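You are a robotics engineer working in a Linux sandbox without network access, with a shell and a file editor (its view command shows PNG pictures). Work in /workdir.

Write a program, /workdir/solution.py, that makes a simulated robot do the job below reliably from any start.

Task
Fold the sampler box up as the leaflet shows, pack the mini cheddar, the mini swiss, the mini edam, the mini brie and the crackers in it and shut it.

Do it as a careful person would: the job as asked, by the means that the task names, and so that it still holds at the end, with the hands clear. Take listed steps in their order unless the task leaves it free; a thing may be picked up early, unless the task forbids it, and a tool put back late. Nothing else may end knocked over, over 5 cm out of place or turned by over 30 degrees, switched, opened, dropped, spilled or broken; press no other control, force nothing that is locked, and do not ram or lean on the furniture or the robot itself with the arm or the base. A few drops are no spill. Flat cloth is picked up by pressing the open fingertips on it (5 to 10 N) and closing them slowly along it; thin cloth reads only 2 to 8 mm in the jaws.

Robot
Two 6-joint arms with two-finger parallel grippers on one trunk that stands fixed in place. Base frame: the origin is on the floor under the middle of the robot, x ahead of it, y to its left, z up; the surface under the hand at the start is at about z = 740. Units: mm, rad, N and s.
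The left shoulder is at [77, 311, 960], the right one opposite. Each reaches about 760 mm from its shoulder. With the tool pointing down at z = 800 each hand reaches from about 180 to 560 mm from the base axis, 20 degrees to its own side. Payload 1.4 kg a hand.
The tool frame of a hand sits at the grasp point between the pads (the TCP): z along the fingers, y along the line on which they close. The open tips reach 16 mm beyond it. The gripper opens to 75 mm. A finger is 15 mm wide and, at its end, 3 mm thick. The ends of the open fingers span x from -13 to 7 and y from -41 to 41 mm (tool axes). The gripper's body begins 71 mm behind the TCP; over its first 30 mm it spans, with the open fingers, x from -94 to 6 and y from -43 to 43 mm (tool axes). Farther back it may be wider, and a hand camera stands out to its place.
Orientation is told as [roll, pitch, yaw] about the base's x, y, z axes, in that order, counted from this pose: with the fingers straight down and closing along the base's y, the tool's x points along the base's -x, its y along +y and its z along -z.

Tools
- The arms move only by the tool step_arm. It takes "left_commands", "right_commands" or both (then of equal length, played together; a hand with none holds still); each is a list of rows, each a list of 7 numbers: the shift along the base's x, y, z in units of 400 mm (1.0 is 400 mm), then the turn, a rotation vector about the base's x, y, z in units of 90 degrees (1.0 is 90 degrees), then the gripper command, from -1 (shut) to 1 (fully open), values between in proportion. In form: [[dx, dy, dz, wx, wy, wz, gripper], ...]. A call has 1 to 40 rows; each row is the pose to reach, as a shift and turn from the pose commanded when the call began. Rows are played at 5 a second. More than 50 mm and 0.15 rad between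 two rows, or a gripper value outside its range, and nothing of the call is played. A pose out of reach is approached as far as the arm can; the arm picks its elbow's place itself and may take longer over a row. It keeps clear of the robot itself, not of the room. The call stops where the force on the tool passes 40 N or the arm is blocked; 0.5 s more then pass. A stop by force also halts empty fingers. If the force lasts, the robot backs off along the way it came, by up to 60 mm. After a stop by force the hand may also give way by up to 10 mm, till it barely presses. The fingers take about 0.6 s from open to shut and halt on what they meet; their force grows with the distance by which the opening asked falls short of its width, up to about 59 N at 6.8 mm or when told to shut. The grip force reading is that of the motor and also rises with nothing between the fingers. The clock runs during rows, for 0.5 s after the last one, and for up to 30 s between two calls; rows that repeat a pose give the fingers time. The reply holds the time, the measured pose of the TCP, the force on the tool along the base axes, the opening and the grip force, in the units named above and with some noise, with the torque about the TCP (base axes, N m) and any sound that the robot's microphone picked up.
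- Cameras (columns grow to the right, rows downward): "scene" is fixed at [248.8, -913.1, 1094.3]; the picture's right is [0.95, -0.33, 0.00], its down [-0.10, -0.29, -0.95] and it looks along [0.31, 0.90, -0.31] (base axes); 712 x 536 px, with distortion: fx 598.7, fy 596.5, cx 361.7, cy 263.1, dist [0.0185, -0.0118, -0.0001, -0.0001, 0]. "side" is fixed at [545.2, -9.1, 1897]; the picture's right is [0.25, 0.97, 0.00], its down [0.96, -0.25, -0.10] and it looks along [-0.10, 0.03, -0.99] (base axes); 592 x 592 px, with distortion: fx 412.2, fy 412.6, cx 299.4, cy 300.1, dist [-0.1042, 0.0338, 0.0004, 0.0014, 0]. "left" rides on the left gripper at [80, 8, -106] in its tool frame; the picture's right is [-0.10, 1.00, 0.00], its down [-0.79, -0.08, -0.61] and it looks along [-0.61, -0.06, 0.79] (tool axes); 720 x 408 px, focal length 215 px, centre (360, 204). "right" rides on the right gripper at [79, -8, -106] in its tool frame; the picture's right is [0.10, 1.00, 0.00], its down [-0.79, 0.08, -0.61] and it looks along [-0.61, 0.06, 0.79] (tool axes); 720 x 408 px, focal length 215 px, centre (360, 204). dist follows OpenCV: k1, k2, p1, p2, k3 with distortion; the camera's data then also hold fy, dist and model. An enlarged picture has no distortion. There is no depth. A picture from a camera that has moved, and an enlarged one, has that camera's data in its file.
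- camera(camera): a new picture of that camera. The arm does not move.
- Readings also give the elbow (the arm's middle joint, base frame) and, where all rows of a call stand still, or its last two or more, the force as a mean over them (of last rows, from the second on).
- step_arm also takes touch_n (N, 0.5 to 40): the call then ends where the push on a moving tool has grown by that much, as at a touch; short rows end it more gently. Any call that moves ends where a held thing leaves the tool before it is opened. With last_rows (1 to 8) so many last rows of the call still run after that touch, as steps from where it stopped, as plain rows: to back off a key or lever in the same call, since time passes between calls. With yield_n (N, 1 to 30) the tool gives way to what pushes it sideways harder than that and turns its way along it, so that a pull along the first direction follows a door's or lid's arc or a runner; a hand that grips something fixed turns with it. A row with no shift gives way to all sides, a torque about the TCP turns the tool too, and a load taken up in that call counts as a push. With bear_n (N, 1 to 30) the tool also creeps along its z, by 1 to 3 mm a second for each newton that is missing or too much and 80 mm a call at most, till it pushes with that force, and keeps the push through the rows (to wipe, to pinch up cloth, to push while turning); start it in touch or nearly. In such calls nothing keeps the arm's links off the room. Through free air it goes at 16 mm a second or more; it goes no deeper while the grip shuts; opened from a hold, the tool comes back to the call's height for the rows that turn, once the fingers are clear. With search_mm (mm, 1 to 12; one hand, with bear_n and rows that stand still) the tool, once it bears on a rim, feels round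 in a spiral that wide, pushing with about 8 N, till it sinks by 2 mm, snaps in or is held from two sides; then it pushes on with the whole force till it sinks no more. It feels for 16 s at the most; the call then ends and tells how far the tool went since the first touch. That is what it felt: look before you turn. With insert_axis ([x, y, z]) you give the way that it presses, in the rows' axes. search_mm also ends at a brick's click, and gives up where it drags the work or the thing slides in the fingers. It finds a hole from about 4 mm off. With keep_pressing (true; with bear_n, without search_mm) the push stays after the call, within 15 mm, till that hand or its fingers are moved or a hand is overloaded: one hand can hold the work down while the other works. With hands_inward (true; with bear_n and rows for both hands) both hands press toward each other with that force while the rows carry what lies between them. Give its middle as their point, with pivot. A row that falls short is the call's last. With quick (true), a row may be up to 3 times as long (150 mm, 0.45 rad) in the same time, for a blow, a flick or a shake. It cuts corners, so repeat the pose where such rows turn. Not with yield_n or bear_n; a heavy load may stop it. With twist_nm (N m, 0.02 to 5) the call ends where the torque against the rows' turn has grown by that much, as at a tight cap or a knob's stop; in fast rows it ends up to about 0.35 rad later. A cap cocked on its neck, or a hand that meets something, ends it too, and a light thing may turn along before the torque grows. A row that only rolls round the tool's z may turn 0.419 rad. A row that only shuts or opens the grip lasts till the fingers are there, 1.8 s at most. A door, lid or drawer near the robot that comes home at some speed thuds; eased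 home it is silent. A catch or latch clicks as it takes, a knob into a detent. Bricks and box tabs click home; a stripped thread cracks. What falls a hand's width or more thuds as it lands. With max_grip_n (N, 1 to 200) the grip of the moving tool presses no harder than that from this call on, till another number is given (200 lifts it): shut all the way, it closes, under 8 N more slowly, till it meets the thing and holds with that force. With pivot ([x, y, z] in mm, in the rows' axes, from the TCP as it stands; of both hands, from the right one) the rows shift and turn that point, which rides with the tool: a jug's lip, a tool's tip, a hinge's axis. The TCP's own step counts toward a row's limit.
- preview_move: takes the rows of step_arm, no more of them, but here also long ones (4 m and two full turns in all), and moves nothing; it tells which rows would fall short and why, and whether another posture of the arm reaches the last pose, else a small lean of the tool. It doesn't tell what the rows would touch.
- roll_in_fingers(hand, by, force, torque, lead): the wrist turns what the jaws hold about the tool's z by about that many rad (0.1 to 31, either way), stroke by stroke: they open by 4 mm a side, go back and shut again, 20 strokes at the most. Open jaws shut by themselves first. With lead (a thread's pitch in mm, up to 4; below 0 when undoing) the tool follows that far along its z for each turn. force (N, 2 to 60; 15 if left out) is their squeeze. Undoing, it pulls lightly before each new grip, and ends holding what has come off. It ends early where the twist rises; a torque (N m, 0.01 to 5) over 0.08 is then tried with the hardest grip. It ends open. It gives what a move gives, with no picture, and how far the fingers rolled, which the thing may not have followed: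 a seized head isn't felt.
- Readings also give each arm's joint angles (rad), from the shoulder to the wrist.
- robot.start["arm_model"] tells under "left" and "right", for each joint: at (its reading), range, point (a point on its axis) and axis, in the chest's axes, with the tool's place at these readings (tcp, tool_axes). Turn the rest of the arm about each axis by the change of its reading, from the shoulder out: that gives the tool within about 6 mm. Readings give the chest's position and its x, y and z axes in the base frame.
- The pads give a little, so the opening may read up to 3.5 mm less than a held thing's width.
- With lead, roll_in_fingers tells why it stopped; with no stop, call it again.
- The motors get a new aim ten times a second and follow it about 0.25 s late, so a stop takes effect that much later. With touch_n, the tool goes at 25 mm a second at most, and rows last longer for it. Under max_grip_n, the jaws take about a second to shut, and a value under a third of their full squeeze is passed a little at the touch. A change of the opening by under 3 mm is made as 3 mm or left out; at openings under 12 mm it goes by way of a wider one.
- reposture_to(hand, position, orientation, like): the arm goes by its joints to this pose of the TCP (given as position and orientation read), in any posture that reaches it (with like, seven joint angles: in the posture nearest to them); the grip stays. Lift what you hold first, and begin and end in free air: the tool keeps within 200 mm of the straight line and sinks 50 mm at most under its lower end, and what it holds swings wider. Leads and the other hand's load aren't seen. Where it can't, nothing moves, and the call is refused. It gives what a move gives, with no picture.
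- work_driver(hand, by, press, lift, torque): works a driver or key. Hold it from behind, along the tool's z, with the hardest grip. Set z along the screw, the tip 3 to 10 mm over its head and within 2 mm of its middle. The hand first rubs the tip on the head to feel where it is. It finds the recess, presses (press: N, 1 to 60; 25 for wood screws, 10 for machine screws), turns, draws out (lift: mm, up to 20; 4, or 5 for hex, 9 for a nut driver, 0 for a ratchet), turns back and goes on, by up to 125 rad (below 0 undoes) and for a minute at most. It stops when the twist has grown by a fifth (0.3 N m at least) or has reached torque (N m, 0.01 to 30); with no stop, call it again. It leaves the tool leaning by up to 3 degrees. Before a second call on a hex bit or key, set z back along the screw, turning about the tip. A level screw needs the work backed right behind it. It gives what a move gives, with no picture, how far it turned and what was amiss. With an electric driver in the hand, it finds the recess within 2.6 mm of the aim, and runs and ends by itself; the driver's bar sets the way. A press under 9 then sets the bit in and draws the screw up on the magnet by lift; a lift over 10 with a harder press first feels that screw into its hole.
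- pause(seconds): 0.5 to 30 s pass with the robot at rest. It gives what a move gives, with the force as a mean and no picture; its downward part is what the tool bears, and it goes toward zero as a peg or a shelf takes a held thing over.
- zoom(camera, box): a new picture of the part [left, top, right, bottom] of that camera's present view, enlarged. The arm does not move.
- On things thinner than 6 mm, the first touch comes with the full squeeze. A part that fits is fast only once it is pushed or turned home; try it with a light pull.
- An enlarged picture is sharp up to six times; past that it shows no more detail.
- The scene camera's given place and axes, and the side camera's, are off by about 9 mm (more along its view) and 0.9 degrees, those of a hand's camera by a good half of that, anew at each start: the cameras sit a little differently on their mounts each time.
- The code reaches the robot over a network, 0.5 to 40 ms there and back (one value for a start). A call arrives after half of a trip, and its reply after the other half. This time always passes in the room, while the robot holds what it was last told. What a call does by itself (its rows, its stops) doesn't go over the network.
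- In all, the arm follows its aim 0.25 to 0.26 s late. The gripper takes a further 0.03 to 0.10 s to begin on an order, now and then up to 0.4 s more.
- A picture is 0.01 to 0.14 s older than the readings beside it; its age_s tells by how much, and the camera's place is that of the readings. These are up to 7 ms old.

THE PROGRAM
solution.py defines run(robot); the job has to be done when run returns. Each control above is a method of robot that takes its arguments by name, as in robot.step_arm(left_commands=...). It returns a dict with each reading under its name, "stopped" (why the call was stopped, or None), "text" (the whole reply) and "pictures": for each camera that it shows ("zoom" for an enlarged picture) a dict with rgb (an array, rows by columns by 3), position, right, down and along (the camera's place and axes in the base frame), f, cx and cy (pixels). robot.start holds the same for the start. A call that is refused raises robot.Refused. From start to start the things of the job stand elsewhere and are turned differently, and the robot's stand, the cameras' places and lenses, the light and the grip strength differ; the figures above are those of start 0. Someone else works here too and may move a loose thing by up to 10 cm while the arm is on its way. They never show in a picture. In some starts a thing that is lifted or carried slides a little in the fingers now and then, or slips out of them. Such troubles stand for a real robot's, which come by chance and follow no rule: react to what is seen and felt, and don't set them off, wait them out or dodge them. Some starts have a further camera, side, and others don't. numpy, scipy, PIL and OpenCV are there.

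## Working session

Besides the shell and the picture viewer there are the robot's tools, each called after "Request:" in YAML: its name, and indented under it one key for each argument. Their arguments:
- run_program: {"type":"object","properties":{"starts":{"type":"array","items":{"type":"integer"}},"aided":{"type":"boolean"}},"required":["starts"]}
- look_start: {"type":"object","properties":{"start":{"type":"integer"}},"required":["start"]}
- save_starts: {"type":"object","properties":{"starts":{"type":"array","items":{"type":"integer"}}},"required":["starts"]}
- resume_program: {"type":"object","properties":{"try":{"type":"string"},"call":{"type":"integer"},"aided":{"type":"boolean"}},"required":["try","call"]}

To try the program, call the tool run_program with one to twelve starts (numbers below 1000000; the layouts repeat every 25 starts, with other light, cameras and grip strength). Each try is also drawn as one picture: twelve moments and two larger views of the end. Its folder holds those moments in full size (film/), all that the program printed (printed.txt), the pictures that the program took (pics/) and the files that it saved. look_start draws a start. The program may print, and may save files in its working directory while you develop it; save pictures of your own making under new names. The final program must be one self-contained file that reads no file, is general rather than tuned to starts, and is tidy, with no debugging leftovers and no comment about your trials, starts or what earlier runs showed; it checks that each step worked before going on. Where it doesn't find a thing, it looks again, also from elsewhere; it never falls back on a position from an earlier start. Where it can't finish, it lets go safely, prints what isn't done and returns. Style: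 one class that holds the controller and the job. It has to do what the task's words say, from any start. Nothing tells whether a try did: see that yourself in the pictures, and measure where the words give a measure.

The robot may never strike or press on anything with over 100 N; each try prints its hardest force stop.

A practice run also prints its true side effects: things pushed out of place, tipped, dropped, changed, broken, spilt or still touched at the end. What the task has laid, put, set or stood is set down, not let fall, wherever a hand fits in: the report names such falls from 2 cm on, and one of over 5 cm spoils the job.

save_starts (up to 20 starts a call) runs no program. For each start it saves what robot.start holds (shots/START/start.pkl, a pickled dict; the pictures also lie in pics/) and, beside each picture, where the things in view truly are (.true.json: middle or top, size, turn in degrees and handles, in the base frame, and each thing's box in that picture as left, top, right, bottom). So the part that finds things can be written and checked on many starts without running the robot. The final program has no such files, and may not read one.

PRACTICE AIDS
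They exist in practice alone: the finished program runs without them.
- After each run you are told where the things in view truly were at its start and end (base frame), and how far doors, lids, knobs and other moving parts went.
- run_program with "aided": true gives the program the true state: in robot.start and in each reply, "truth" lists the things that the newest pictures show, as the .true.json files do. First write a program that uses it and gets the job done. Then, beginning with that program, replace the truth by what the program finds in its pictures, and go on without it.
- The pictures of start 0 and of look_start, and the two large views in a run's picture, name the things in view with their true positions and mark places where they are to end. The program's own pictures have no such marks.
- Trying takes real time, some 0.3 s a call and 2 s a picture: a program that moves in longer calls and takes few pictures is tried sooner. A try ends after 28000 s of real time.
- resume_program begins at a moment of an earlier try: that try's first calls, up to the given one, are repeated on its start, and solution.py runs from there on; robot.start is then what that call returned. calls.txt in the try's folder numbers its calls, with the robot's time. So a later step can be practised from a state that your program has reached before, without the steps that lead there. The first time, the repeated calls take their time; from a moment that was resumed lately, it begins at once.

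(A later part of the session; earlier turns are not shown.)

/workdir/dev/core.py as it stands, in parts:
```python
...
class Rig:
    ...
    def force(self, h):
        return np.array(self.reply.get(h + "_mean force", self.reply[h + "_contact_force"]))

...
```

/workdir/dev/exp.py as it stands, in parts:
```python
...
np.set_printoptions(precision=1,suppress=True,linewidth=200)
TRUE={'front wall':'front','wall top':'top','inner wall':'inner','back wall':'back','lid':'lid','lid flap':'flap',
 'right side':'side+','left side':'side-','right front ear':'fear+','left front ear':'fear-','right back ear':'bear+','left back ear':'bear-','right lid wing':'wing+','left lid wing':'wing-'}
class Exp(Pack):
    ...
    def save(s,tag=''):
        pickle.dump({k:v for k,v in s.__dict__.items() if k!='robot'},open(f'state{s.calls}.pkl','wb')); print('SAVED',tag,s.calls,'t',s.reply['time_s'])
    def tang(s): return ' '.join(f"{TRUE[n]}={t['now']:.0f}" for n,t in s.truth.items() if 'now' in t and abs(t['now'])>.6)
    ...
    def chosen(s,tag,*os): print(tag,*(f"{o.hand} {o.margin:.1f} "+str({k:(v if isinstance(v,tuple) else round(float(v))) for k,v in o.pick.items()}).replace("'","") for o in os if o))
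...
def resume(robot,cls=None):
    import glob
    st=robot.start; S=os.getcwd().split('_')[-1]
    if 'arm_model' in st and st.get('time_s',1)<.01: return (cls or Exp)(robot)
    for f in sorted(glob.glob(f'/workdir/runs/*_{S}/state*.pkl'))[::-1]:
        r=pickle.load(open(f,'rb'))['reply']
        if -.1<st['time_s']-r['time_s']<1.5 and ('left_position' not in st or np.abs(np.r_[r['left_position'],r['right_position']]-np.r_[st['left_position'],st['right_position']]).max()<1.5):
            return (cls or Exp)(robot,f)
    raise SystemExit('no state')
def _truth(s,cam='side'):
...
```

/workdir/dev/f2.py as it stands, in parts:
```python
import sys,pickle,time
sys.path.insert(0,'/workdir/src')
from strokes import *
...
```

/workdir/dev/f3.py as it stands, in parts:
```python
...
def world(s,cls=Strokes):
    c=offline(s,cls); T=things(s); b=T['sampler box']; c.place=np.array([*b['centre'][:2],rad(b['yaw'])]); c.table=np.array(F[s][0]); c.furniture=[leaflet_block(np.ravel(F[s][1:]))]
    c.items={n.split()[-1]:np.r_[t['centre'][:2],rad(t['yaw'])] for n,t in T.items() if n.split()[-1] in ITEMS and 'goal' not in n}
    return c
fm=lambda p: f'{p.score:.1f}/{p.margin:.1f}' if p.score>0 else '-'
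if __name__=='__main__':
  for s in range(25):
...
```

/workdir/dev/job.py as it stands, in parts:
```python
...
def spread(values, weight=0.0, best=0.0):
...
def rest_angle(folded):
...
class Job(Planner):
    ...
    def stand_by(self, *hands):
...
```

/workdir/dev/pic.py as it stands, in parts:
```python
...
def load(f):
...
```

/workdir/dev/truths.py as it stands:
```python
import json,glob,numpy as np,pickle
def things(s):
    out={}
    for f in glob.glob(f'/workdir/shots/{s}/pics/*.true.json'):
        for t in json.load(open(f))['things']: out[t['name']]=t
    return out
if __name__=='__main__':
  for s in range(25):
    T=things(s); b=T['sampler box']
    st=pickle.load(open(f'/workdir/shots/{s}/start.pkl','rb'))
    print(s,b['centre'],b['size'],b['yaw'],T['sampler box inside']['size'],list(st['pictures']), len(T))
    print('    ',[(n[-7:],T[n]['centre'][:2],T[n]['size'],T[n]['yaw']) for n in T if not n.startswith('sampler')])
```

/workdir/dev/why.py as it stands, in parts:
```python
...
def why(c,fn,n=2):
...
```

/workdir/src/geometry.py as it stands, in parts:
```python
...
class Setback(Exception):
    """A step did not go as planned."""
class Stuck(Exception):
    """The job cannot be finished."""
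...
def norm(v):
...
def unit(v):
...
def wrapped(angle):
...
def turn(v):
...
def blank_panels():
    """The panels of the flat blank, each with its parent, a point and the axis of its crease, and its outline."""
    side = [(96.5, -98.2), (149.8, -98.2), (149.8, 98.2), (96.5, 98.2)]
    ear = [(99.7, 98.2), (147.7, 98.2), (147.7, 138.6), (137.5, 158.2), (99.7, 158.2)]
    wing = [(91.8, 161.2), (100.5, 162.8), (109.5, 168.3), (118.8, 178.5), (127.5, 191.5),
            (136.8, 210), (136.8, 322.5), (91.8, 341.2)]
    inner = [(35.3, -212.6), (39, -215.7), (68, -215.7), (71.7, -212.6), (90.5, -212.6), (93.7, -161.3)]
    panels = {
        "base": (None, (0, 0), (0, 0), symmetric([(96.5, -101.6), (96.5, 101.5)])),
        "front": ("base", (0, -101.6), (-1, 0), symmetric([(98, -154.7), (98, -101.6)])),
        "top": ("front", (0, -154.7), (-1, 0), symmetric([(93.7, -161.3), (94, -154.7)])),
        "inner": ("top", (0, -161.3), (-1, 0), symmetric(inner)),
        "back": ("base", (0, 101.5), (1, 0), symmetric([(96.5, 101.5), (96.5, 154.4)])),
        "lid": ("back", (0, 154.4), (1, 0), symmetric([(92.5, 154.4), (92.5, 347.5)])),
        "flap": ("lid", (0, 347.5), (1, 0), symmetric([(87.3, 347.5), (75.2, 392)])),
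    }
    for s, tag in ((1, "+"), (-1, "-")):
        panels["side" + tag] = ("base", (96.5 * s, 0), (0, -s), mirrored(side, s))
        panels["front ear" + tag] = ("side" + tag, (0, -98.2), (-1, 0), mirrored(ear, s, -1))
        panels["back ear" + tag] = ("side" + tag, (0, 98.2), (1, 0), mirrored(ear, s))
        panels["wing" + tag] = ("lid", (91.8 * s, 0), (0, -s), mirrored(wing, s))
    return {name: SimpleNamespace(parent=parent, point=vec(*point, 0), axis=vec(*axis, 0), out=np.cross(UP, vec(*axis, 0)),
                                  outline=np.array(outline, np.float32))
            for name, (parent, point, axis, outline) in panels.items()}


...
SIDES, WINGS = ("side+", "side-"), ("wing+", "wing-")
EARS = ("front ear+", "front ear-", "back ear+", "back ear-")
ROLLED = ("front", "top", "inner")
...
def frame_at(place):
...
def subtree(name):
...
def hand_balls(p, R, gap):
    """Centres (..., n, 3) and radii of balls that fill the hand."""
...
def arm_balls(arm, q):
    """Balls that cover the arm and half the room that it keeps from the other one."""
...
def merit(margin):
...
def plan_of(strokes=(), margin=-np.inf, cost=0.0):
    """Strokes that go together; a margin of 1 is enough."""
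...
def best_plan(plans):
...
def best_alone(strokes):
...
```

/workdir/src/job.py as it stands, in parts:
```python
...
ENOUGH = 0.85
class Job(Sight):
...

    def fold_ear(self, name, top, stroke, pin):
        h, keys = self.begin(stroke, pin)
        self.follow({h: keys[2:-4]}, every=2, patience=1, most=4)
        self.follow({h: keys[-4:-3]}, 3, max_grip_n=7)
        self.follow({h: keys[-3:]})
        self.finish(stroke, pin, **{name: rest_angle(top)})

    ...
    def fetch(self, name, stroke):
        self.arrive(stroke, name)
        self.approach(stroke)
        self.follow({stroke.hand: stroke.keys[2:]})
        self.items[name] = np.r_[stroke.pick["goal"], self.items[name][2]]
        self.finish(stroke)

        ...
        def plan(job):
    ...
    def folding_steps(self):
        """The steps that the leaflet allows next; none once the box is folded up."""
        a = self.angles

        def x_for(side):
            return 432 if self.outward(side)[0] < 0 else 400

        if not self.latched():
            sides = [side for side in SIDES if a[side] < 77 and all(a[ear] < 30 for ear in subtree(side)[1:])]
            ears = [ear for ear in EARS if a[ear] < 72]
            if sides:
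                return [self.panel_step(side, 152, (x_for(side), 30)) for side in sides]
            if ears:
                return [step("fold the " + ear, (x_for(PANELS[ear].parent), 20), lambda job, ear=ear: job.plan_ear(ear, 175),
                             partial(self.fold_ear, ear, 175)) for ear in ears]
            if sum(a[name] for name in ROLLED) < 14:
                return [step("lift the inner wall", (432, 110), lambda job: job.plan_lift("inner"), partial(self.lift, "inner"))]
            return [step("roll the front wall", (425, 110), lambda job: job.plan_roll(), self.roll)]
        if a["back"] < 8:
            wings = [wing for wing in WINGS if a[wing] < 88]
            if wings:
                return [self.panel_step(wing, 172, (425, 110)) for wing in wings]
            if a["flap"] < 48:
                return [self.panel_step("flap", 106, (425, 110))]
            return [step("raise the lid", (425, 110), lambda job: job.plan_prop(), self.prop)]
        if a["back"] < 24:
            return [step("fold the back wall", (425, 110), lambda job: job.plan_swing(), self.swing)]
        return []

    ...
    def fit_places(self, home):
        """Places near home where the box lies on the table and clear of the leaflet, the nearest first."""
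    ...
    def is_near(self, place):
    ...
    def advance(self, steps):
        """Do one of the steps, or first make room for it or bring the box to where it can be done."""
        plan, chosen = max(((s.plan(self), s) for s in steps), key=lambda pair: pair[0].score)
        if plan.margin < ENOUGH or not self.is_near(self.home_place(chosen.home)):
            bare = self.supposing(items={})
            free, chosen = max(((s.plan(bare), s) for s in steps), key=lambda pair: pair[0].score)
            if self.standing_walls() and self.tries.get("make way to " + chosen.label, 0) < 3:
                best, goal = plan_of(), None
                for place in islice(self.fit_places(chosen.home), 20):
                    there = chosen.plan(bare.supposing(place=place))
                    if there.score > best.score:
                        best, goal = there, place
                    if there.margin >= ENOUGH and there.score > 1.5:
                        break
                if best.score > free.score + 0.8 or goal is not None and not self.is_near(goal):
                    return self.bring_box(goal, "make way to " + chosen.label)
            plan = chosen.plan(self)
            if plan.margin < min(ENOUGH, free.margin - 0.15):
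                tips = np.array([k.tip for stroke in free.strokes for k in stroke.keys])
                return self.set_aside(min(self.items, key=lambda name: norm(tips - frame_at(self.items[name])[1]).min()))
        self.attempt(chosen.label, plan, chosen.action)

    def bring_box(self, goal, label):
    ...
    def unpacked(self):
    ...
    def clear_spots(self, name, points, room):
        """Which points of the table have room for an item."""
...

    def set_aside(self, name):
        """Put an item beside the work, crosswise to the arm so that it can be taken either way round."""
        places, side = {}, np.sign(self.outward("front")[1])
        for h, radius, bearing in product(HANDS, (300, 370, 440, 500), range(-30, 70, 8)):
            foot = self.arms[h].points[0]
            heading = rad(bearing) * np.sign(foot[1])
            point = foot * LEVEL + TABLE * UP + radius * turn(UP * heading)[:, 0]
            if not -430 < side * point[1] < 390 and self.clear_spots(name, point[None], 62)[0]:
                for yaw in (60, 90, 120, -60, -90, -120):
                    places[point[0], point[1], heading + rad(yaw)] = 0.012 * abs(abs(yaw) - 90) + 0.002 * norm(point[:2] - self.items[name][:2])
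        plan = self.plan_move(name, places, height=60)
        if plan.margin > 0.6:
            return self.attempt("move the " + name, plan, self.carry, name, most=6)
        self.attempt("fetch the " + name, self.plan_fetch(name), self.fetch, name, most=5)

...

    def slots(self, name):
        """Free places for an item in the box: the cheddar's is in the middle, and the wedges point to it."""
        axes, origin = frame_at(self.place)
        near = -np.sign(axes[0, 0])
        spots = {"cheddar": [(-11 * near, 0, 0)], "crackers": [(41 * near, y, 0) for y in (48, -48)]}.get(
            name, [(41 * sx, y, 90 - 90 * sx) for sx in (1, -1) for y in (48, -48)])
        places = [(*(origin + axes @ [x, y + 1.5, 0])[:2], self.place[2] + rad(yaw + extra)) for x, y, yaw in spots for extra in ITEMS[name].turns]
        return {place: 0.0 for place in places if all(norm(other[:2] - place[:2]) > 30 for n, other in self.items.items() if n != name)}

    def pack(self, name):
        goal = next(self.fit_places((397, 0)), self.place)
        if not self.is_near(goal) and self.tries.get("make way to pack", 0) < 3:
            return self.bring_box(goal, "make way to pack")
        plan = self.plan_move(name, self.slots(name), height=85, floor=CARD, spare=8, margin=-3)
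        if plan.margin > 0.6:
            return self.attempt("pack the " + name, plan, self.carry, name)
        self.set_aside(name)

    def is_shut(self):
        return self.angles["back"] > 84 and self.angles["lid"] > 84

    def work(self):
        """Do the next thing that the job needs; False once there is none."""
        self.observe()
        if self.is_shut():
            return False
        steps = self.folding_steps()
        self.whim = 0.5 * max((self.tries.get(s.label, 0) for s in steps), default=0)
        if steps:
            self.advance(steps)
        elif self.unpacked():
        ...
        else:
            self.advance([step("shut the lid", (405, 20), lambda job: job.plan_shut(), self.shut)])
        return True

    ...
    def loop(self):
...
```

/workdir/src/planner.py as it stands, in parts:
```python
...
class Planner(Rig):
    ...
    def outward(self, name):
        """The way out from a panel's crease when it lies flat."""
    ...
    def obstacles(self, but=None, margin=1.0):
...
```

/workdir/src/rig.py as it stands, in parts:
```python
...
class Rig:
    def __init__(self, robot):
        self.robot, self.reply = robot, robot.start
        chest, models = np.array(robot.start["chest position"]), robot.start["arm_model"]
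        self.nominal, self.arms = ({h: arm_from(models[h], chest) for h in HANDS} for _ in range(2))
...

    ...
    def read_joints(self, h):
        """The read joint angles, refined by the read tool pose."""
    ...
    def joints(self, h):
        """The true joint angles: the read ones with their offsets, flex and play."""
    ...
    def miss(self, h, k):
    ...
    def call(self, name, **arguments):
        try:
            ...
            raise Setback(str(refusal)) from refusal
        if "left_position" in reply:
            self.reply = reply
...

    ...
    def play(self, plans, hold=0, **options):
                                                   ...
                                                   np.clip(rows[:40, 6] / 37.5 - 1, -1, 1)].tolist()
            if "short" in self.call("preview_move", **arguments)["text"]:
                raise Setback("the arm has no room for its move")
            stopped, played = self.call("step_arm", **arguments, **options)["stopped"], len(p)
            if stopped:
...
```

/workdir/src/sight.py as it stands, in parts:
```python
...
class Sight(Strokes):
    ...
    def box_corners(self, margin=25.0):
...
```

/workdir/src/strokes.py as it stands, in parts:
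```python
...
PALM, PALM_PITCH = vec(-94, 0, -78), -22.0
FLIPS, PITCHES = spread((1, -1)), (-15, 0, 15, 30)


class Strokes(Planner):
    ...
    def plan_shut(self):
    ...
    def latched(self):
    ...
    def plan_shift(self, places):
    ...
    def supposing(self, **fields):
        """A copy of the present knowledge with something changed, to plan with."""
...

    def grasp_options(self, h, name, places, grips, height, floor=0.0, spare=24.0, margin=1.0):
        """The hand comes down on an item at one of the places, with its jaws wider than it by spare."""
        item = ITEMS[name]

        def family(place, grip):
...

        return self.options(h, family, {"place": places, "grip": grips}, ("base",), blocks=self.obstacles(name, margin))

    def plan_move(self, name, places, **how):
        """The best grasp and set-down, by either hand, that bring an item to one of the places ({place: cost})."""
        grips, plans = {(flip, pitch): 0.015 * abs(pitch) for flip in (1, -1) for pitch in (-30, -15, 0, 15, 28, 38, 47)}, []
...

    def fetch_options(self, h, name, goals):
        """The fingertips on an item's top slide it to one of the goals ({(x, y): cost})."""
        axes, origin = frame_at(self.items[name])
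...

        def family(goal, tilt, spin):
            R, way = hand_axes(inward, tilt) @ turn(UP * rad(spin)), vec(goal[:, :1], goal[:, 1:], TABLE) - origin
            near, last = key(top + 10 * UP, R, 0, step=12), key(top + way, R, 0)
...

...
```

```bash
cd /workdir/dev; cat > lab.py <<'E'
import os,sys
os.environ.setdefault('OMP_NUM_THREADS','1'); os.environ.setdefault('OPENBLAS_NUM_THREADS','1')
sys.path.insert(0,os.environ.get('SRC','/workdir/src'))
from job import *
import pickle,time,glob,traceback
cv2.setNumThreads(1)
np.set_printoptions(precision=1,suppress=True,linewidth=220)
TRUE={'front wall':'front','wall top':'top','inner wall':'inner','back wall':'back','lid':'lid','lid flap':'flap',
 'right side':'side+','left side':'side-','right front ear':'front ear+','left front ear':'front ear-','right back ear':'back ear+','left back ear':'back ear-','right lid wing':'wing+','left lid wing':'wing-'}
SH={n:n.replace('front ear','fe').replace('back ear','be').replace('side','s').replace('wing','w') for n in CREASES}
def fa(a): return ' '.join(f'{SH[n]}={v:.0f}' for n,v in a.items() if abs(v)>2.5)
def fp(p): return f'({p[0]:.0f},{p[1]:.0f},{np.degrees(p[2])%360:.0f})'
def fs(o): return f"{o.hand[0]}{o.margin:.1f} "+','.join(f"{k[:3]}={np.round(v).astype(int)}".replace(' ','_') for k,v in o.pick.items())
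class Lab(Job):
    aided=True; stop_after=None; rich=True
    def __init__(s,robot,state=None):
        s.truth={}; s.calls=0; s.shots=[]; s.notes=[]; s.cpu=0
        if state:
            s.__dict__.update(pickle.load(open(state,'rb'))); s.robot=robot
            if 'left_position' in robot.start: s.reply=robot.start
        else: super().__init__(robot)
    def log(s,*a):
        with open('log.txt','a') as f: print(*a,file=f)
    def call(s,name,**a):
        try: r=super().call(name,**a)
        finally: s.calls+=1
        for t in r.get('truth') or []: s.truth[t['name'].replace('sampler box ','')]=t
        for l in r['text'].split('\n'):
            if 'heard' in l: s.notes.append(f'[{s.calls} {l[:40]}]')
        if r.get('stopped'): s.notes.append(f"[{s.calls} STOP {r['stopped'][11:95]}]")
        if name=='preview_move' and 'short' in r['text']: s.notes.append(f"[{s.calls} {r['text'][:170]}]")
        if name=='step_arm':
            with open('moves.pkl','ab') as f: pickle.dump(dict(n=s.calls,t=r['time_s'],place=s.place,**{h:dict(cmd=s.command[h].copy(),q=s.read_joints(h),F=np.array(r[h+'_contact_force']),gap=s.gap(h),push=s.pushes[h].copy(),trim=s.trim[h].copy()) for h in HANDS}),f)
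        return r
    def look(s,name,points=None,margin=12):
        pic,pose=super().look(name,points,margin)
        s.shots.append(dict(n=s.calls,cam=name,zoom=points is not None,pose=pose,meta={k:v for k,v in pic.items() if k!='rgb'})); return pic,pose
    def save(s):
        pickle.dump({k:v for k,v in s.__dict__.items() if k not in('robot','stop_after','rich','aided')},open(f'state{s.calls}.pkl','wb'))
    def mine(s,t):
        R,d,a=s.bias; return np.r_[R@np.array(t['centre'][:2])+d,rad(t['yaw'])+a]
    def true_state(s):
        T=s.truth; box=s.mine(T['sampler box']) if 'sampler box' in T else None
        return box,{TRUE[n]:t['now'] for n,t in T.items() if n in TRUE and 'now' in t},{n.split()[-1]:s.mine(t) for n,t in T.items() if n.split()[-1] in ITEMS and 'goal' not in n}
    def record(s,kind,**more):
        with open('obs.pkl','ab') as f: pickle.dump(dict(kind=kind,shots=s.shots,place=s.place,angles=dict(s.angles),items=dict(s.items),truth=s.true_state() if s.truth else None,raw=s.truth,
            balls=[arm_balls(s.arms[h],s.joints(h)) for h in HANDS],hands=[hand_balls(*s.pose(h),s.gap(h)) for h in HANDS],table=s.table,furniture=s.furniture,**more),f)
    def survey(s):
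        super().survey(); s.log('survey t=%.0f'%s.reply['time_s'],fp(s.place),'errors',s.errors,'table',s.table.ravel())
        if s.truth:
            T=s.truth['sampler box']; a=wrapped(s.place[2]-rad(T['yaw'])); R=turn(UP*a)[:2,:2]; s.bias=(R,s.place[:2]-R@np.array(T['centre'][:2]),a)
            s.log('  bias',s.place[:2]-T['centre'][:2],np.round(np.degrees(a),2))
    def observe(s):
        s.stand_by(); s.shots=[]; s.truth={}
        if not s.aided: return super().observe()
        for name in s.cameras if s.rich else s.fixed: s.look(name,s.box_corners())
        s.look(s.fixed[-1]); s.record('observe')
        box,angles,items=s.true_state(); before=dict(s.angles); moved=box-s.place; moved[2]=np.degrees(wrapped(moved[2]))
        far={n:norm(p[:2]-s.items[n][:2]) for n,p in items.items() if n in s.items}
        s.place=box; s.angles.update(angles); s.items.update(items)
        tilts={n.split()[-1]:t['tilt'] for n,t in s.truth.items() if t.get('tilt',0)>2.5 and n not in TRUE}
        s.log('   ->',fp(box),'off',moved,fa(s.angles),*[f'{n} off {d:.0f}' for n,d in far.items() if d>4],tilts or '',*s.notes); s.notes=[]
    def confirm(s,item=None):
        s.shots=[]; s.truth={}
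        if not s.aided: return super().confirm(item)
        if item:
            c=frame_at(s.items[item])[1]; pts=c+70*np.vstack([np.eye(3),-np.eye(3)])*[1,1,.3]
            for name in (s.fixed[-1],s.working): s.look(name,pts)
        else:
            for name in s.fixed if s.rich else s.fixed[-1:]: s.look(name,s.box_corners())
        s.record('confirm',item=item); box,_,items=s.true_state()
        now,old=(items.get(item),s.items[item]) if item else (box,s.place)
        if now is not None and norm(now[:2]-old[:2])>4: raise Setback(f'{item or "box"} moved by {norm(now[:2]-old[:2]):.0f}')
    def approach(s,stroke):
        try: super().approach(stroke)
        finally:
            m=norm(s.miss(stroke.hand,stroke.keys[1]))
            if m>3: s.notes.append(f'[settle {m:.0f}]')
    def way_to(s,h,goal,gap):
        w=super().way_to(h,goal,gap)
        if s.tightest<-6: s.notes.append(f'[{s.calls} tight {h[0]} {s.tightest:.0f}]')
        return w
    def attempt(s,label,plan,action,*a,**k):
        s.log(f'@{s.mark} t={s.reply["time_s"]:.0f} {label} {plan.score:.1f}',' | '.join(fs(o) for o in plan.strokes))
        super().attempt(label,plan,action,*a,**k)
    def retreat(s):
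        s.log('   SETBACK',s.calls,repr(sys.exc_info()[1])[:110],[f.name for f in traceback.extract_tb(sys.exc_info()[2])][-5:],*s.notes); s.notes=[]
        if s.calls-s.mark>8: s.look(s.fixed[-1],s.box_corners()); s.look(s.fixed[0],s.box_corners())
        super().retreat()
    def work(s):
        s.mark=s.calls; s.save()
        if s.stop_after and s.stop_after(s): return False
        return super().work()
    def go(s):
        try:
            if s.place is None: s.survey()
            s.loop()
        except Exception as e: s.log('END',traceback.format_exc()[-700:] if not isinstance(e,(Stuck,Setback)) else repr(e))
        s.log('end t=%.0f calls=%d cpu=%.0f'%(s.reply['time_s'],s.calls,time.process_time()))
def resume(robot,cls=Lab):
    st=robot.start; S=os.getcwd().split('_')[-1]
    if 'arm_model' in st and st.get('time_s',1)<.01: return cls(robot)
    for f in sorted(glob.glob(f'/workdir/runs/*_{S}/state*.pkl'),key=os.path.getmtime)[::-1]:
        d=pickle.load(open(f,'rb')); r=d['reply']
        if 'mounts' in d and 'fixed' in d and isinstance(d['fixed'],list) and -.1<st['time_s']-r['time_s']<1.5 and ('left_position' not in st or np.abs(np.r_[r['left_position'],r['right_position']]-np.r_[st['left_position'],st['right_position']]).max()<1.5):
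            return cls(robot,f)
    raise SystemExit('no state')
def offline(path,cls=Lab):
    class R: pass
    r=R(); r.start={}; return cls(r,path)
def records(path):
    out=[]
    with open(path,'rb') as f:
        while True:
            try: out.append(pickle.load(f))
            except EOFError: return out
E
cat > dry.py <<'E'
"""Dry run of the decision logic with ideal outcomes."""
from f3 import *
from lab import fp,fs,Job
class Dry(Job):
    def observe(s): pass
    def attempt(s,label,plan,action,*a,most=4):
        s.out.append(f'{label.replace("the ","").replace("make way to","→")[:22]} {plan.margin:.1f}' if plan.margin<ENOUGH or 'aside' in label or label[:4] in('move','fetc') else ('→' if label[:4]=='make' else label[0]))
        s.tries[label]=s.tries.get(label,0)+1
        if s.tries[label]>most: raise Stuck(label)
        if not plan.strokes: raise Setback(label)
        f=getattr(action,'func',action).__name__; a=(*getattr(action,'args',()),*a); A=s.angles
        if f=='lift': A[a[0]]=22
        if f in('fold','fold_ear'): A[a[0]]=rest_angle(a[1]) if f=='fold' else 88
        if f=='fold' and a[0] in SIDES: A.update({e:-35 for e in subtree(a[0])[1:]})
        if f=='roll': A.update({'front':90,'top':80,'inner':100,'side+':89,'side-':89})
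        if f=='prop': A.update(back=14)
        if f=='swing': A.update(back=31)
        if f=='shut': A.update(back=90,lid=90)
        if f=='shift': s.place=a[0]
        if f=='fetch': s.items[a[0]]=np.r_[plan.strokes[0].pick['goal'],s.items[a[0]][2]]
        if f=='carry': s.items[a[0]]=plan.strokes[1].pick['place']
    def retreat(s): pass
if __name__=='__main__':
  for k in map(int,sys.argv[1:]):
    c=world(k,Dry); c.out=[]; t=time.time()
    try: c.loop()
    except Stuck as e: c.out.append('STUCK '+str(e))
    print(k,'%.0fs'%(time.time()-t),len(c.out),' '.join(o if len(o)==1 else f'[{o}]' for o in c.out),flush=True)
E
export OMP_NUM_THREADS=1 OPENBLAS_NUM_THREADS=1; (timeout 550 python dry.py $(seq 0 2 24) > /tmp/a.txt 2>&1 & timeout 550 python dry.py $(seq 1 2 24) > /tmp/b.txt 2>&1; wait); cat /tmp/a.txt /tmp/b.txt | sort -n | cut -c1-420
```

```text
                                                                                                                ^^^^^^
                                                                                                                ^^^^^^
           ~~~~~~~~~^^
           ~~~~~~~~~^^
         ~~~~~~^^
         ~~~~~~^^
    if not self.work():
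    if not self.work():
    s.out.append(f'{label.replace("the ","").replace("make way to","→")[:22]} {plan.margin:.1f}' if plan.margin<ENOUGH or 'aside' in label or label[:4] in('move','fetc') else ('→' if label[:4]=='make' else label[0]))
    s.out.append(f'{label.replace("the ","").replace("make way to","→")[:22]} {plan.margin:.1f}' if plan.margin<ENOUGH or 'aside' in label or label[:4] in('move','fetc') else ('→' if label[:4]=='make' else label[0]))
    self.advance(steps)
    self.advance(steps)
    self.attempt(chosen.label, plan, chosen.action)
    self.attempt(chosen.label, plan, chosen.action)
    try: c.loop()
    try: c.loop()
    ~~~~~~~~~~~~^^^^^^^
    ~~~~~~~~~~~~^^^^^^^
    ~~~~~~~~~~~~^^^^^^^^^^^^^^^^^^^^^^^^^^^^^^^^^^^
    ~~~~~~~~~~~~^^^^^^^^^^^^^^^^^^^^^^^^^^^^^^^^^^^
  File "/workdir/dev/dry.py", line 26, in <module>
  File "/workdir/dev/dry.py", line 26, in <module>
  File "/workdir/dev/dry.py", line 7, in attempt
  File "/workdir/dev/dry.py", line 7, in attempt
  File "/workdir/src/job.py", line 277, in advance
  File "/workdir/src/job.py", line 277, in advance
  File "/workdir/src/job.py", line 357, in work
  File "/workdir/src/job.py", line 357, in work
  File "/workdir/src/job.py", line 374, in loop
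  File "/workdir/src/job.py", line 374, in loop
NameError: name 'ENOUGH' is not defined
NameError: name 'ENOUGH' is not defined
Traceback (most recent call last):
Traceback (most recent call last):
```

```bash
cd /workdir/dev; sed -i 's/from lab import fp,fs,Job/from lab import */' dry.py; cat > par.sh <<'E'
#!/bin/bash
# par.sh script args... : split args over two processes
export OMP_NUM_THREADS=1 OPENBLAS_NUM_THREADS=1
s=$1; shift; a=(); b=(); i=0
for x in "$@"; do if (( i++ % 2 )); then b+=($x); else a+=($x); fi; done
timeout 560 python $s "${a[@]}" > /tmp/a.txt 2>/tmp/a.err & timeout 560 python $s "${b[@]}" > /tmp/b.txt 2>/tmp/b.err; wait
cat /tmp/a.txt /tmp/b.txt | ${SORT:-sort -s -n -k1,1} | cut -c1-${W:-420}; tail -n 6 /tmp/a.err; cmp -s /tmp/a.err /tmp/b.err || tail -n 4 /tmp/b.err
E
chmod +x par.sh; ./par.sh dry.py $(seq 0 24)
```

```text
0 22s 32 l f [move swiss 3.1] [move cheddar 4.7] → l f f f → f f → l r l f l f l f r f → p [fetch edam 3.2] p p [move brie 2.5] p p s
Setback: make way to lift the side+
Setback: make way to lift the side+
Setback: make way to lift the side+
Setback: make way to fold the side+
Setback: make way to fold the side+
Setback: make way to fold the side+
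1 15s 32 l f [move crackers 3.9] [move swiss 5.2] → l f f f → f f → l r l f l f l f r f → p p p [fetch brie 2.7] [move brie 2.5] p p s
2 15s 32 l f [move crackers 5.2] → l f f f → f f → l r l f [move swiss 2.5] l f l f r f → p p p [move brie 2.0] [move brie 2.5] p p s
3 19s 32 l f [move swiss 3.7] [move cheddar 4.7] → l f f f → f f [move brie 4.0] → l r l f l f l f r f → p [fetch edam 4.7] p p p p s
4 19s 31 l f [move cheddar 2.4] → l f f f → f f → l r l f l f l f r f → p p [move swiss 4.8] p [move brie 4.7] p p s
5 16s 30 l f → l f f f → f f [move cheddar 5.2] → l r l f l f l f r f → [move crackers 1.5] p p p p p s
6 17s 32 l f → l f f f [move swiss 4.3] → f f → l r l f l f l f r f → [move crackers 1.5] p [fetch edam 4.7] p p [move brie 1.7] p p s
7 14s 31 l f → l f f f → f f [move edam 5.4] → l r l f l f l f r f → p p p [move brie 2.5] p [move cheddar 1.9] p s
8 17s 31 l f [→ lift side+ 0.4] l f f f → f f [move edam 2.7] [move cheddar 4.0] → l r l f l f l f r f → p p p [move brie 3.9] p p s
9 13s 31 l f → l f f f → f f [move edam 5.2] → l r l f l f l f r f → p p [move swiss 3.8] p [fetch brie 3.5] p p s
10 15s 30 l f → l f f f [move crackers 2.6] → f f → l r l f l f l f r f → p p p p [move cheddar 2.4] p s
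11 17s 33 l f → l f f f → f f [move brie 4.8] → l r l f l f l f r f → [fetch crackers 4.6] [move crackers 1.0] p [move edam 2.5] p [move swiss 3.6] p p p s
12 17s 30 l f [move crackers 4.7] [move swiss 3.1] → l f f f → f f → l r l f l f l f r f → p p p p p s
13 16s 33 l f [move swiss 4.6] → l f f f → f f [move edam 5.2] [move cheddar 2.6] → l r l f l f l f r f → p p p [fetch brie 2.7] [move brie 3.8] p p s
14 14s 30 l f → l f f f → f f [move cheddar 4.1] → l r l f l f l f r f → p [fetch edam 4.6] p p p p s
15 19s 31 l f [move swiss 4.5] → l f f f → f f → l → r l f l f l f r f → p p p [fetch brie 4.8] p p s
16 16s 34 l f → l f f → f f → f [move cheddar 5.0] → l r l f l f l f r f → [fetch crackers 2.9] [fetch crackers 3.4] p [fetch edam 4.2] p [fetch swiss 3.9] p p p s
17 15s 31 l f [move edam 2.6] → l f f f [move brie 4.1] → f f → l r l f l f l f r f → p p [move swiss 4.7] p p p s
18 15s 33 l f → l f f f [move crackers 2.6] → f f → l r l f l f l f r f → p p [move swiss 3.9] [move swiss 4.1] [move swiss 4.1] [move swiss 4.1] [move swiss 4.1] [move swiss 4.1] [move swiss 4.1] [STUCK move the swiss]
19 13s 31 l f → l f f f → f f [move edam 3.3] → l r l f l f l f r f → p p [move swiss 3.4] p [move brie 2.5] p p s
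20 16s 34 l f [move swiss 4.1] → l f f f → f f → l r l f l f l f r f → [move crackers 1.5] p [fetch edam 3.5] p [move swiss 5.0] [move swiss 5.0] [move swiss 5.0] [move swiss 5.0] [move swiss 5.0] [move swiss 5.0] [STUCK move the swiss]
21 17s 33 l f → l f f f [move swiss 3.9] → f f → l [move cheddar 5.0] r l f l f l f r f → [move crackers 2.0] p [move edam 2.3] p p [fetch brie 4.6] p p s
22 38s 37 l f [move edam 4.6] [move cheddar 4.3] [→ lift side+ -inf] [→ lift side+ -inf] [→ lift side+ -inf] l [→ fold side+ -inf] [→ fold side+ -inf] [→ fold side+ -inf] f → f f → f f → l r l f l f l f r f → p p p [move brie 1.8] p p s
23 20s 31 l f [move edam 2.3] [move swiss 5.2] → l f f f → f f → l r l f l f l f r f → [fetch crackers 3.5] [fetch crackers 5.0] [fetch crackers 3.4] [fetch crackers 0.2] [fetch crackers 1.1] [fetch crackers 0.2] [STUCK fetch the crackers]
24 22s 30 l f [move edam 4.3] [move brie 3.0] [→ lift side+ 0.5] l f f f → f f → l r l f l f l f r f → p p p p p s
```

```bash
cd /workdir/dev; cat > d2.py <<'E'
from dry import *
from why import why
k=int(sys.argv[1]); c=world(k,Dry); c.out=[]
old=c.attempt
def att(label,plan,*a,**kw):
    if label[:4] in('pack','move','fetc') and c.latched(): print(label,fp(c.place),*[fs(o) for o in plan.strokes])
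    old(label,plan,*a,**kw)
c.attempt=att
try: c.loop()
except Stuck: pass
n=c.unpacked()[0]; grips={(f,p):0 for f in(1,-1) for p in (-30,-15,0,15,28,38,47)}
if k!=23:
  for o in c.grasp_options('right',n,{tuple(c.items[n]):0},grips,60): print('pick',fs(o))
  why(c,lambda c:c.grasp_options('right',n,c.slots(n),grips,85,3,8,-3),4)
else: why(c,lambda c:c.grasp_options('right',n,{tuple(c.items[n]):0},grips,60),4); print(c.items[n])
E
for k in 18 23; do python d2.py $k; done
```

```text
pack the crackers (397,0,180) r2.6 pla=[_536_-455___-2],gri=[-1__0] r1.8 pla=[356_-49___3],gri=[-1__0]
pack the edam (397,0,180) l5.0 pla=[548_463__-3],gri=[-1_15] l1.6 pla=[356__47___3],gri=[-1_15]
move the swiss (397,0,180) r3.9 pla=[_365_-425____3],gri=[-1__0] r5.0 pla=[_330_-432___-2],gri=[-1__0]
move the swiss (397,0,180) r4.1 pla=[_330_-432___-2],gri=[1_0] r4.1 pla=[_330_-432___-2],gri=[1_0]
move the swiss (397,0,180) r4.1 pla=[_330_-432___-2],gri=[1_0] r4.1 pla=[_330_-432___-2],gri=[1_0]
move the swiss (397,0,180) r4.1 pla=[_330_-432___-2],gri=[1_0] r4.1 pla=[_330_-432___-2],gri=[1_0]
move the swiss (397,0,180) r4.1 pla=[_330_-432___-2],gri=[1_0] r4.1 pla=[_330_-432___-2],gri=[1_0]
move the swiss (397,0,180) r4.1 pla=[_330_-432___-2],gri=[1_0] r4.1 pla=[_330_-432___-2],gri=[1_0]
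move the swiss (397,0,180) r4.1 pla=[_330_-432___-2],gri=[1_0] r4.1 pla=[_330_-432___-2],gri=[1_0]
pick r4.2 pla=[_330_-432___-2],gri=[__1_-15]
pick r4.1 pla=[_330_-432___-2],gri=[1_0]
pick r5.0 pla=[_330_-432___-2],gri=[-1__0]
pick r3.7 pla=[_330_-432___-2],gri=[-1_15]
pick r2.5 pla=[_330_-432___-2],gri=[-1_28]
pick r2.4 pla=[_330_-432___-2],gri=[_-1_-15]
pick r2.4 pla=[_330_-432___-2],gri=[__1_-30]
pick r1.3 pla=[_330_-432___-2],gri=[-1_38]
pick r0.2 pla=[_330_-432___-2],gri=[-1_47]
    right place=[438 -50   6] grip=[ 1 15] | side-@2:1.8 back ear-@2:2.1 back ear-@1:4.0 ik0:5.7
    right place=[438 -50   6] grip=[ 1 28] | side+@2:1.8 back ear-@2:2.2 back ear-@1:3.9 side-@2:5.1
    right place=[438  46   6] grip=[ 1 15] | inner@2:1.6 side-@2:1.8 top@2:1.9 ik0:2.7
    right place=[438  46   6] grip=[ 1 28] | inner@2:1.5 top@2:1.5 side+@2:1.8 front@2:2.9
fetch the crackers (397,0,180) r3.5 goa=[_552_-392],til=25,spi=45
fetch the crackers (397,0,180) r5.0 goa=[_503_-383],til=12,spi=90
fetch the crackers (397,0,180) r3.4 goa=[_453_-374],til=12,spi=90
fetch the crackers (397,0,180) r0.2 goa=[_365_-357],til=0,spi=90
fetch the crackers (397,0,180) r1.1 goa=[_324_-385],til=25,spi=135
fetch the crackers (397,0,180) r0.2 goa=[_313_-336],til=35,spi=135
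    right place=[ 324 -385    2] grip=[ -1 -15] | flap@2:-0.5 flap@1:0.0 block6@2:1.8 block5@2:2.1
    right place=[ 324 -385    2] grip=[-1 28] | lid@2:-0.6 flap@1:-0.3 wing+@2:-0.3 flap@0:-0.0
    right place=[ 324 -385    2] grip=[-1 15] | lid@2:-1.4 wing+@2:-1.3 wing+@1:-0.2 flap@1:-0.0
    right place=[ 324 -385    2] grip=[ 1 15] | flap@0:-2.7 ik2:-1.5 ik1:-1.5 ik0:-1.5
[ 323.7 -385.3    1.9]
```

```bash
cd /workdir/src; python - <<'E'
s=open('strokes.py').read()
s=s.replace("def grasp_options(self, h, name, places, grips, height, floor=0.0, spare=24.0, margin=1.0):","def grasp_options(self, h, name, places, grips=GRIPS, packed=False, keep=40):")
s=s.replace('''        """The hand comes down on an item at one of the places, with its jaws wider than it by spare."""
        item = ITEMS[name]
''','''        """The open hand comes down on an item at one of the places; in the box it has less room to spare."""
        item, (floor, height, spare, margin) = ITEMS[name], (CARD, 85, 8, -3) if packed else (0, 60, 24, 1)
''').replace("blocks=self.obstacles(name, margin))","blocks=self.obstacles(name, margin), keep=keep)")
a,b=s.index("    def plan_move"),s.index("    def fetch_options")
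s=s[:a]+'''    def graspable(self, h, name, places, grips=GRIPS):
        return {tuple(o.pick["place"]) for o in self.grasp_options(h, name, places, grips, keep=1000) if o.margin > 1}

    def plan_move(self, name, places, packed=False):
        """The best grasp and set-down, by either hand, that bring an item to one of the places ({place: cost})."""
        plans = []
        for h in HANDS:
            picks = {tuple(o.pick["grip"]): o for o in self.grasp_options(h, name, {tuple(self.items[name]): 0})}
            for put in self.grasp_options(h, name, places, {grip: o.cost - merit(min(o.margin, 1)) for grip, o in picks.items()}, packed):
                pick = picks[tuple(put.pick["grip"])]
                plans.append(plan_of([pick, put], min(pick.margin, put.margin), pick.cost + places[tuple(put.pick["place"])]))
        return best_plan(plans)

'''+s[b:]
s=s.replace("FLIPS, PITCHES = spread((1, -1)), (-15, 0, 15, 30)\n","FLIPS, PITCHES = spread((1, -1)), (-15, 0, 15, 30)\nGRIPS = {(flip, pitch): 0.015 * abs(pitch) for flip in FLIPS for pitch in (-30, -15, 0, 15, 28, 38, 47)}\n")
open('strokes.py','w').write(s)
s=open('job.py').read()
a,b=s.index("    def set_aside"),s.index("    def slots")
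s=s[:a]+'''    def spare_places(self, name):
        """Clear places within reach; crosswise to the arm is best, as an item can then be taken either way round."""
        places = {}
        for h in HANDS:
            foot = self.arms[h].points[0]
            rings = [(radius, rad(bearing) * np.sign(foot[1])) for radius in (300, 370, 440, 500, 560) for bearing in range(-38, 75, 8)]
            points = np.array([foot * LEVEL + TABLE * UP + radius * turn(UP * heading)[:, 0] for radius, heading in rings])
            for point, (_, heading), clear in zip(points, rings, self.clear_spots(name, points, 62)):
                for yaw in (0, 60, 90, 120, 180, -60, -90, -120) if clear else ():
                    places[point[0], point[1], heading + rad(yaw)] = 0.008 * abs(abs(yaw) - 90) + 0.002 * norm(point[:2] - self.items[name][:2])
        return places

    def set_aside(self, name):
        """Put an item beyond the ends of the blank."""
        side = np.sign(self.outward("front")[1])
        self.relocate(name, {place: cost for place, cost in self.spare_places(name).items() if not -430 < side * place[1] < 400})

    def relocate(self, name, places):
        plan = self.plan_move(name, places)
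        if plan.margin > 0.6:
            return self.attempt("move the " + name, plan, self.carry, name, most=6)
        self.attempt("fetch the " + name, self.plan_fetch(name), self.fetch, name, most=5)

    def plan_fetch(self, name):
        """The best slide toward an arm, along a clear way, to where the item can be grasped."""
        start, strokes = frame_at(self.items[name])[1], []
        for h in HANDS:
            foot, goals = self.arms[h].points[0], {}
            for way, bearing in product((50, 90, 130, 180, 230), range(-75, 76, 15)):
                path = start + np.linspace(0.3, 1, 6)[:, None] * way * (turn(UP * rad(bearing)) @ unit((foot - start) * LEVEL))
                if self.clear_spots(name, path, 40).all():
                    goals[(*path[-1, :2], self.items[name][2])] = (0.012 * max(norm((foot - path[-1]) * LEVEL) - 500, 0)
                                                                   + 0.003 * way + 0.008 * abs(bearing))
            good = self.graspable(h, name, goals)
            strokes += self.fetch_options(h, name, {goal: cost + 2 * (goal not in good) for goal, cost in goals.items()})
        return best_alone(strokes)

'''+s[b:]
a,b=s.index("    def pack(self"),s.index("    def is_shut")
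s=s[:a]+'''    def pack(self, name):
        """Lay an item in the box, or first to where a hand can take it the way that a free slot needs."""
        goal = next(self.fit_places((400, 20)), self.place)
        if not self.is_near(goal) and self.tries.get("make way to pack", 0) < 3:
            return self.bring_box(goal, "make way to pack")
        plan = self.plan_move(name, self.slots(name), packed=True)
        if plan.margin > 0.6:
            return self.attempt("pack the " + name, plan, self.carry, name)
        places, good = self.spare_places(name), set()
        for h in HANDS:
            grips = {tuple(o.pick["grip"]): 0 for o in self.grasp_options(h, name, self.slots(name), packed=True) if o.margin > 0.8}
            good |= self.graspable(h, name, places, grips)
        self.relocate(name, {place: places[place] for place in good})

'''+s[b:]
s=s.replace('''self.items[name] = np.r_[stroke.pick["goal"], self.items[name][2]]''','''self.items[name] = stroke.pick["goal"]''')
s=s.replace('''                    there = chosen.plan(bare.supposing(place=place))
''','''                    there = min(chosen.plan(bare.supposing(place=place)), bare.plan_shift(np.linspace(self.place, place, 4)),
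                                key=lambda p: p.score)
''')
s=s.replace('(405, 20), lambda job: job.plan_shut()','(405, 20), lambda job: job.plan_shut()')
open('job.py','w').write(s)
s=open('strokes.py').read()
s=s.replace('vec(goal[:, :1], goal[:, 1:], TABLE) - origin','frame_at(goal)[1] - origin').replace("({(x, y): cost})","({place: cost})")
open('strokes.py','w').write(s)
E
cd ../dev; sed -i "s/np.r_\[plan.strokes\[0\].pick\['goal'\],s.items\[a\[0\]\]\[2\]\]/plan.strokes[0].pick['goal']/" dry.py; ./par.sh dry.py $(seq 0 24)
```

```text
0 20s 32 l f [move swiss 3.1] [move cheddar 4.9] → l f f f → f f → l r l f l f l f r f → p [fetch edam 4.5] p p [move brie 2.5] p p s
1 15s 32 l f [move crackers 3.9] [move swiss 4.2] → l f f f → f f → l r l f l f l f r f → p p p [fetch brie 2.7] [move brie 2.5] p p s
2 15s 31 l f [move crackers 5.2] → l f f f → f f → l r l f [move swiss 2.5] l f l f r f → p p p [move brie 1.3] p p s
3 18s 32 l f [move swiss 2.5] [move cheddar 5.0] → l f f f → f f [move brie 2.6] → l r l f l f l f r f → p [move edam 2.0] p p p p s
4 18s 31 l f [move cheddar 2.4] → l f f f → f f → l r l f l f l f r f → p p [move swiss 4.8] p [move brie 4.7] p p s
5 15s 30 l f → l f f f → f f [move cheddar 5.0] → l r l f l f l f r f → [move crackers 1.5] p p p p p s
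6 18s 32 l f → l f f f [move swiss 4.3] → f f → l r l f l f l f r f → [move crackers 1.5] p [fetch edam 3.1] p p [move brie 1.7] p p s
7 14s 31 l f → l f f f → f f [move edam 5.2] → l r l f l f l f r f → p p p [move brie 2.5] p [move cheddar 1.9] p s
8 23s 32 l f → l f → f f → f f [move edam 3.0] [move cheddar 3.5] → l r l f l f l f r f → p p p [move brie 3.9] p p s
9 14s 31 l f → l f f f → f f [move edam 5.2] → l r l f l f l f r f → p p [move swiss 4.2] p [fetch brie 3.5] p p s
10 17s 30 l f → l f f f [move crackers 2.6] → f f → l r l f l f l f r f → p p p p [move cheddar 2.4] p s
11 18s 33 l f → l f f f → f f [move brie 4.8] → l r l f l f l f r f → [fetch crackers 4.6] [move crackers 1.0] p [move edam 2.5] p [move swiss 3.6] p p p s
12 19s 30 l f [move crackers 4.7] [move swiss 3.1] → l f f f → f f → l r l f l f l f r f → p p p p p s
13 18s 33 l f [move swiss 4.6] → l f f f → f f [move edam 5.2] [move cheddar 2.6] → l r l f l f l f r f → p p p [fetch brie 3.3] [move brie 2.5] p p s
14 16s 30 l f → l f f f → f f [move cheddar 4.1] → l r l f l f l f r f → p [fetch edam 3.3] p p p p s
15 21s 31 l f [move swiss 4.5] → l f f f → f f → l → r l f l f l f r f → p p p [fetch brie 4.8] p p s
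16 16s 34 l f → l f f → f f → f [move cheddar 5.0] → l r l f l f l f r f → [fetch crackers 2.9] [fetch crackers 4.8] p [fetch edam 4.2] p [fetch swiss 3.9] p p p s
17 15s 31 l f [move edam 2.6] → l f f f [move brie 4.1] → f f → l r l f l f l f r f → p p [move swiss 4.7] p p p s
18 14s 32 l f → l f f f [move crackers 2.6] → f f → l r l f l f l f r f → p p [move swiss 3.9] p [move brie 4.8] p [move cheddar 2.0] p s
19 14s 31 l f → l f f f → f f [move edam 4.8] → l r l f l f l f r f → p p [move swiss 3.4] p [move brie 2.5] p p s
20 15s 31 l f [move swiss 5.4] → l f f f → f f → l r l f l f l f r f → p [fetch edam 3.5] p p [move brie 1.3] p p s
21 17s 33 l f → l f f f [move swiss 2.6] → f f → l [move cheddar 5.0] r l f l f l f r f → [move crackers 2.0] p [move edam 2.3] p p [fetch brie 3.0] p p s
22 25s 32 l f [move edam 5.2] [move cheddar 2.6] [→ lift side+ 0.6] l f → f f → f f → l r l f l f l f r f → p p p [move brie 1.9] p p s
23 17s 32 l f [move edam 2.3] [move swiss 5.2] → l f f f → f f → l r l f l f l f r f → [fetch crackers 3.5] p p p [fetch brie 3.8] p p s
24 32s 10 l f [move edam 4.3] [fetch brie 4.8] [fetch brie 6.2] [fetch brie 4.9] [fetch brie 5.1] [fetch brie 4.4] [fetch brie 2.4] [STUCK fetch the brie]
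```

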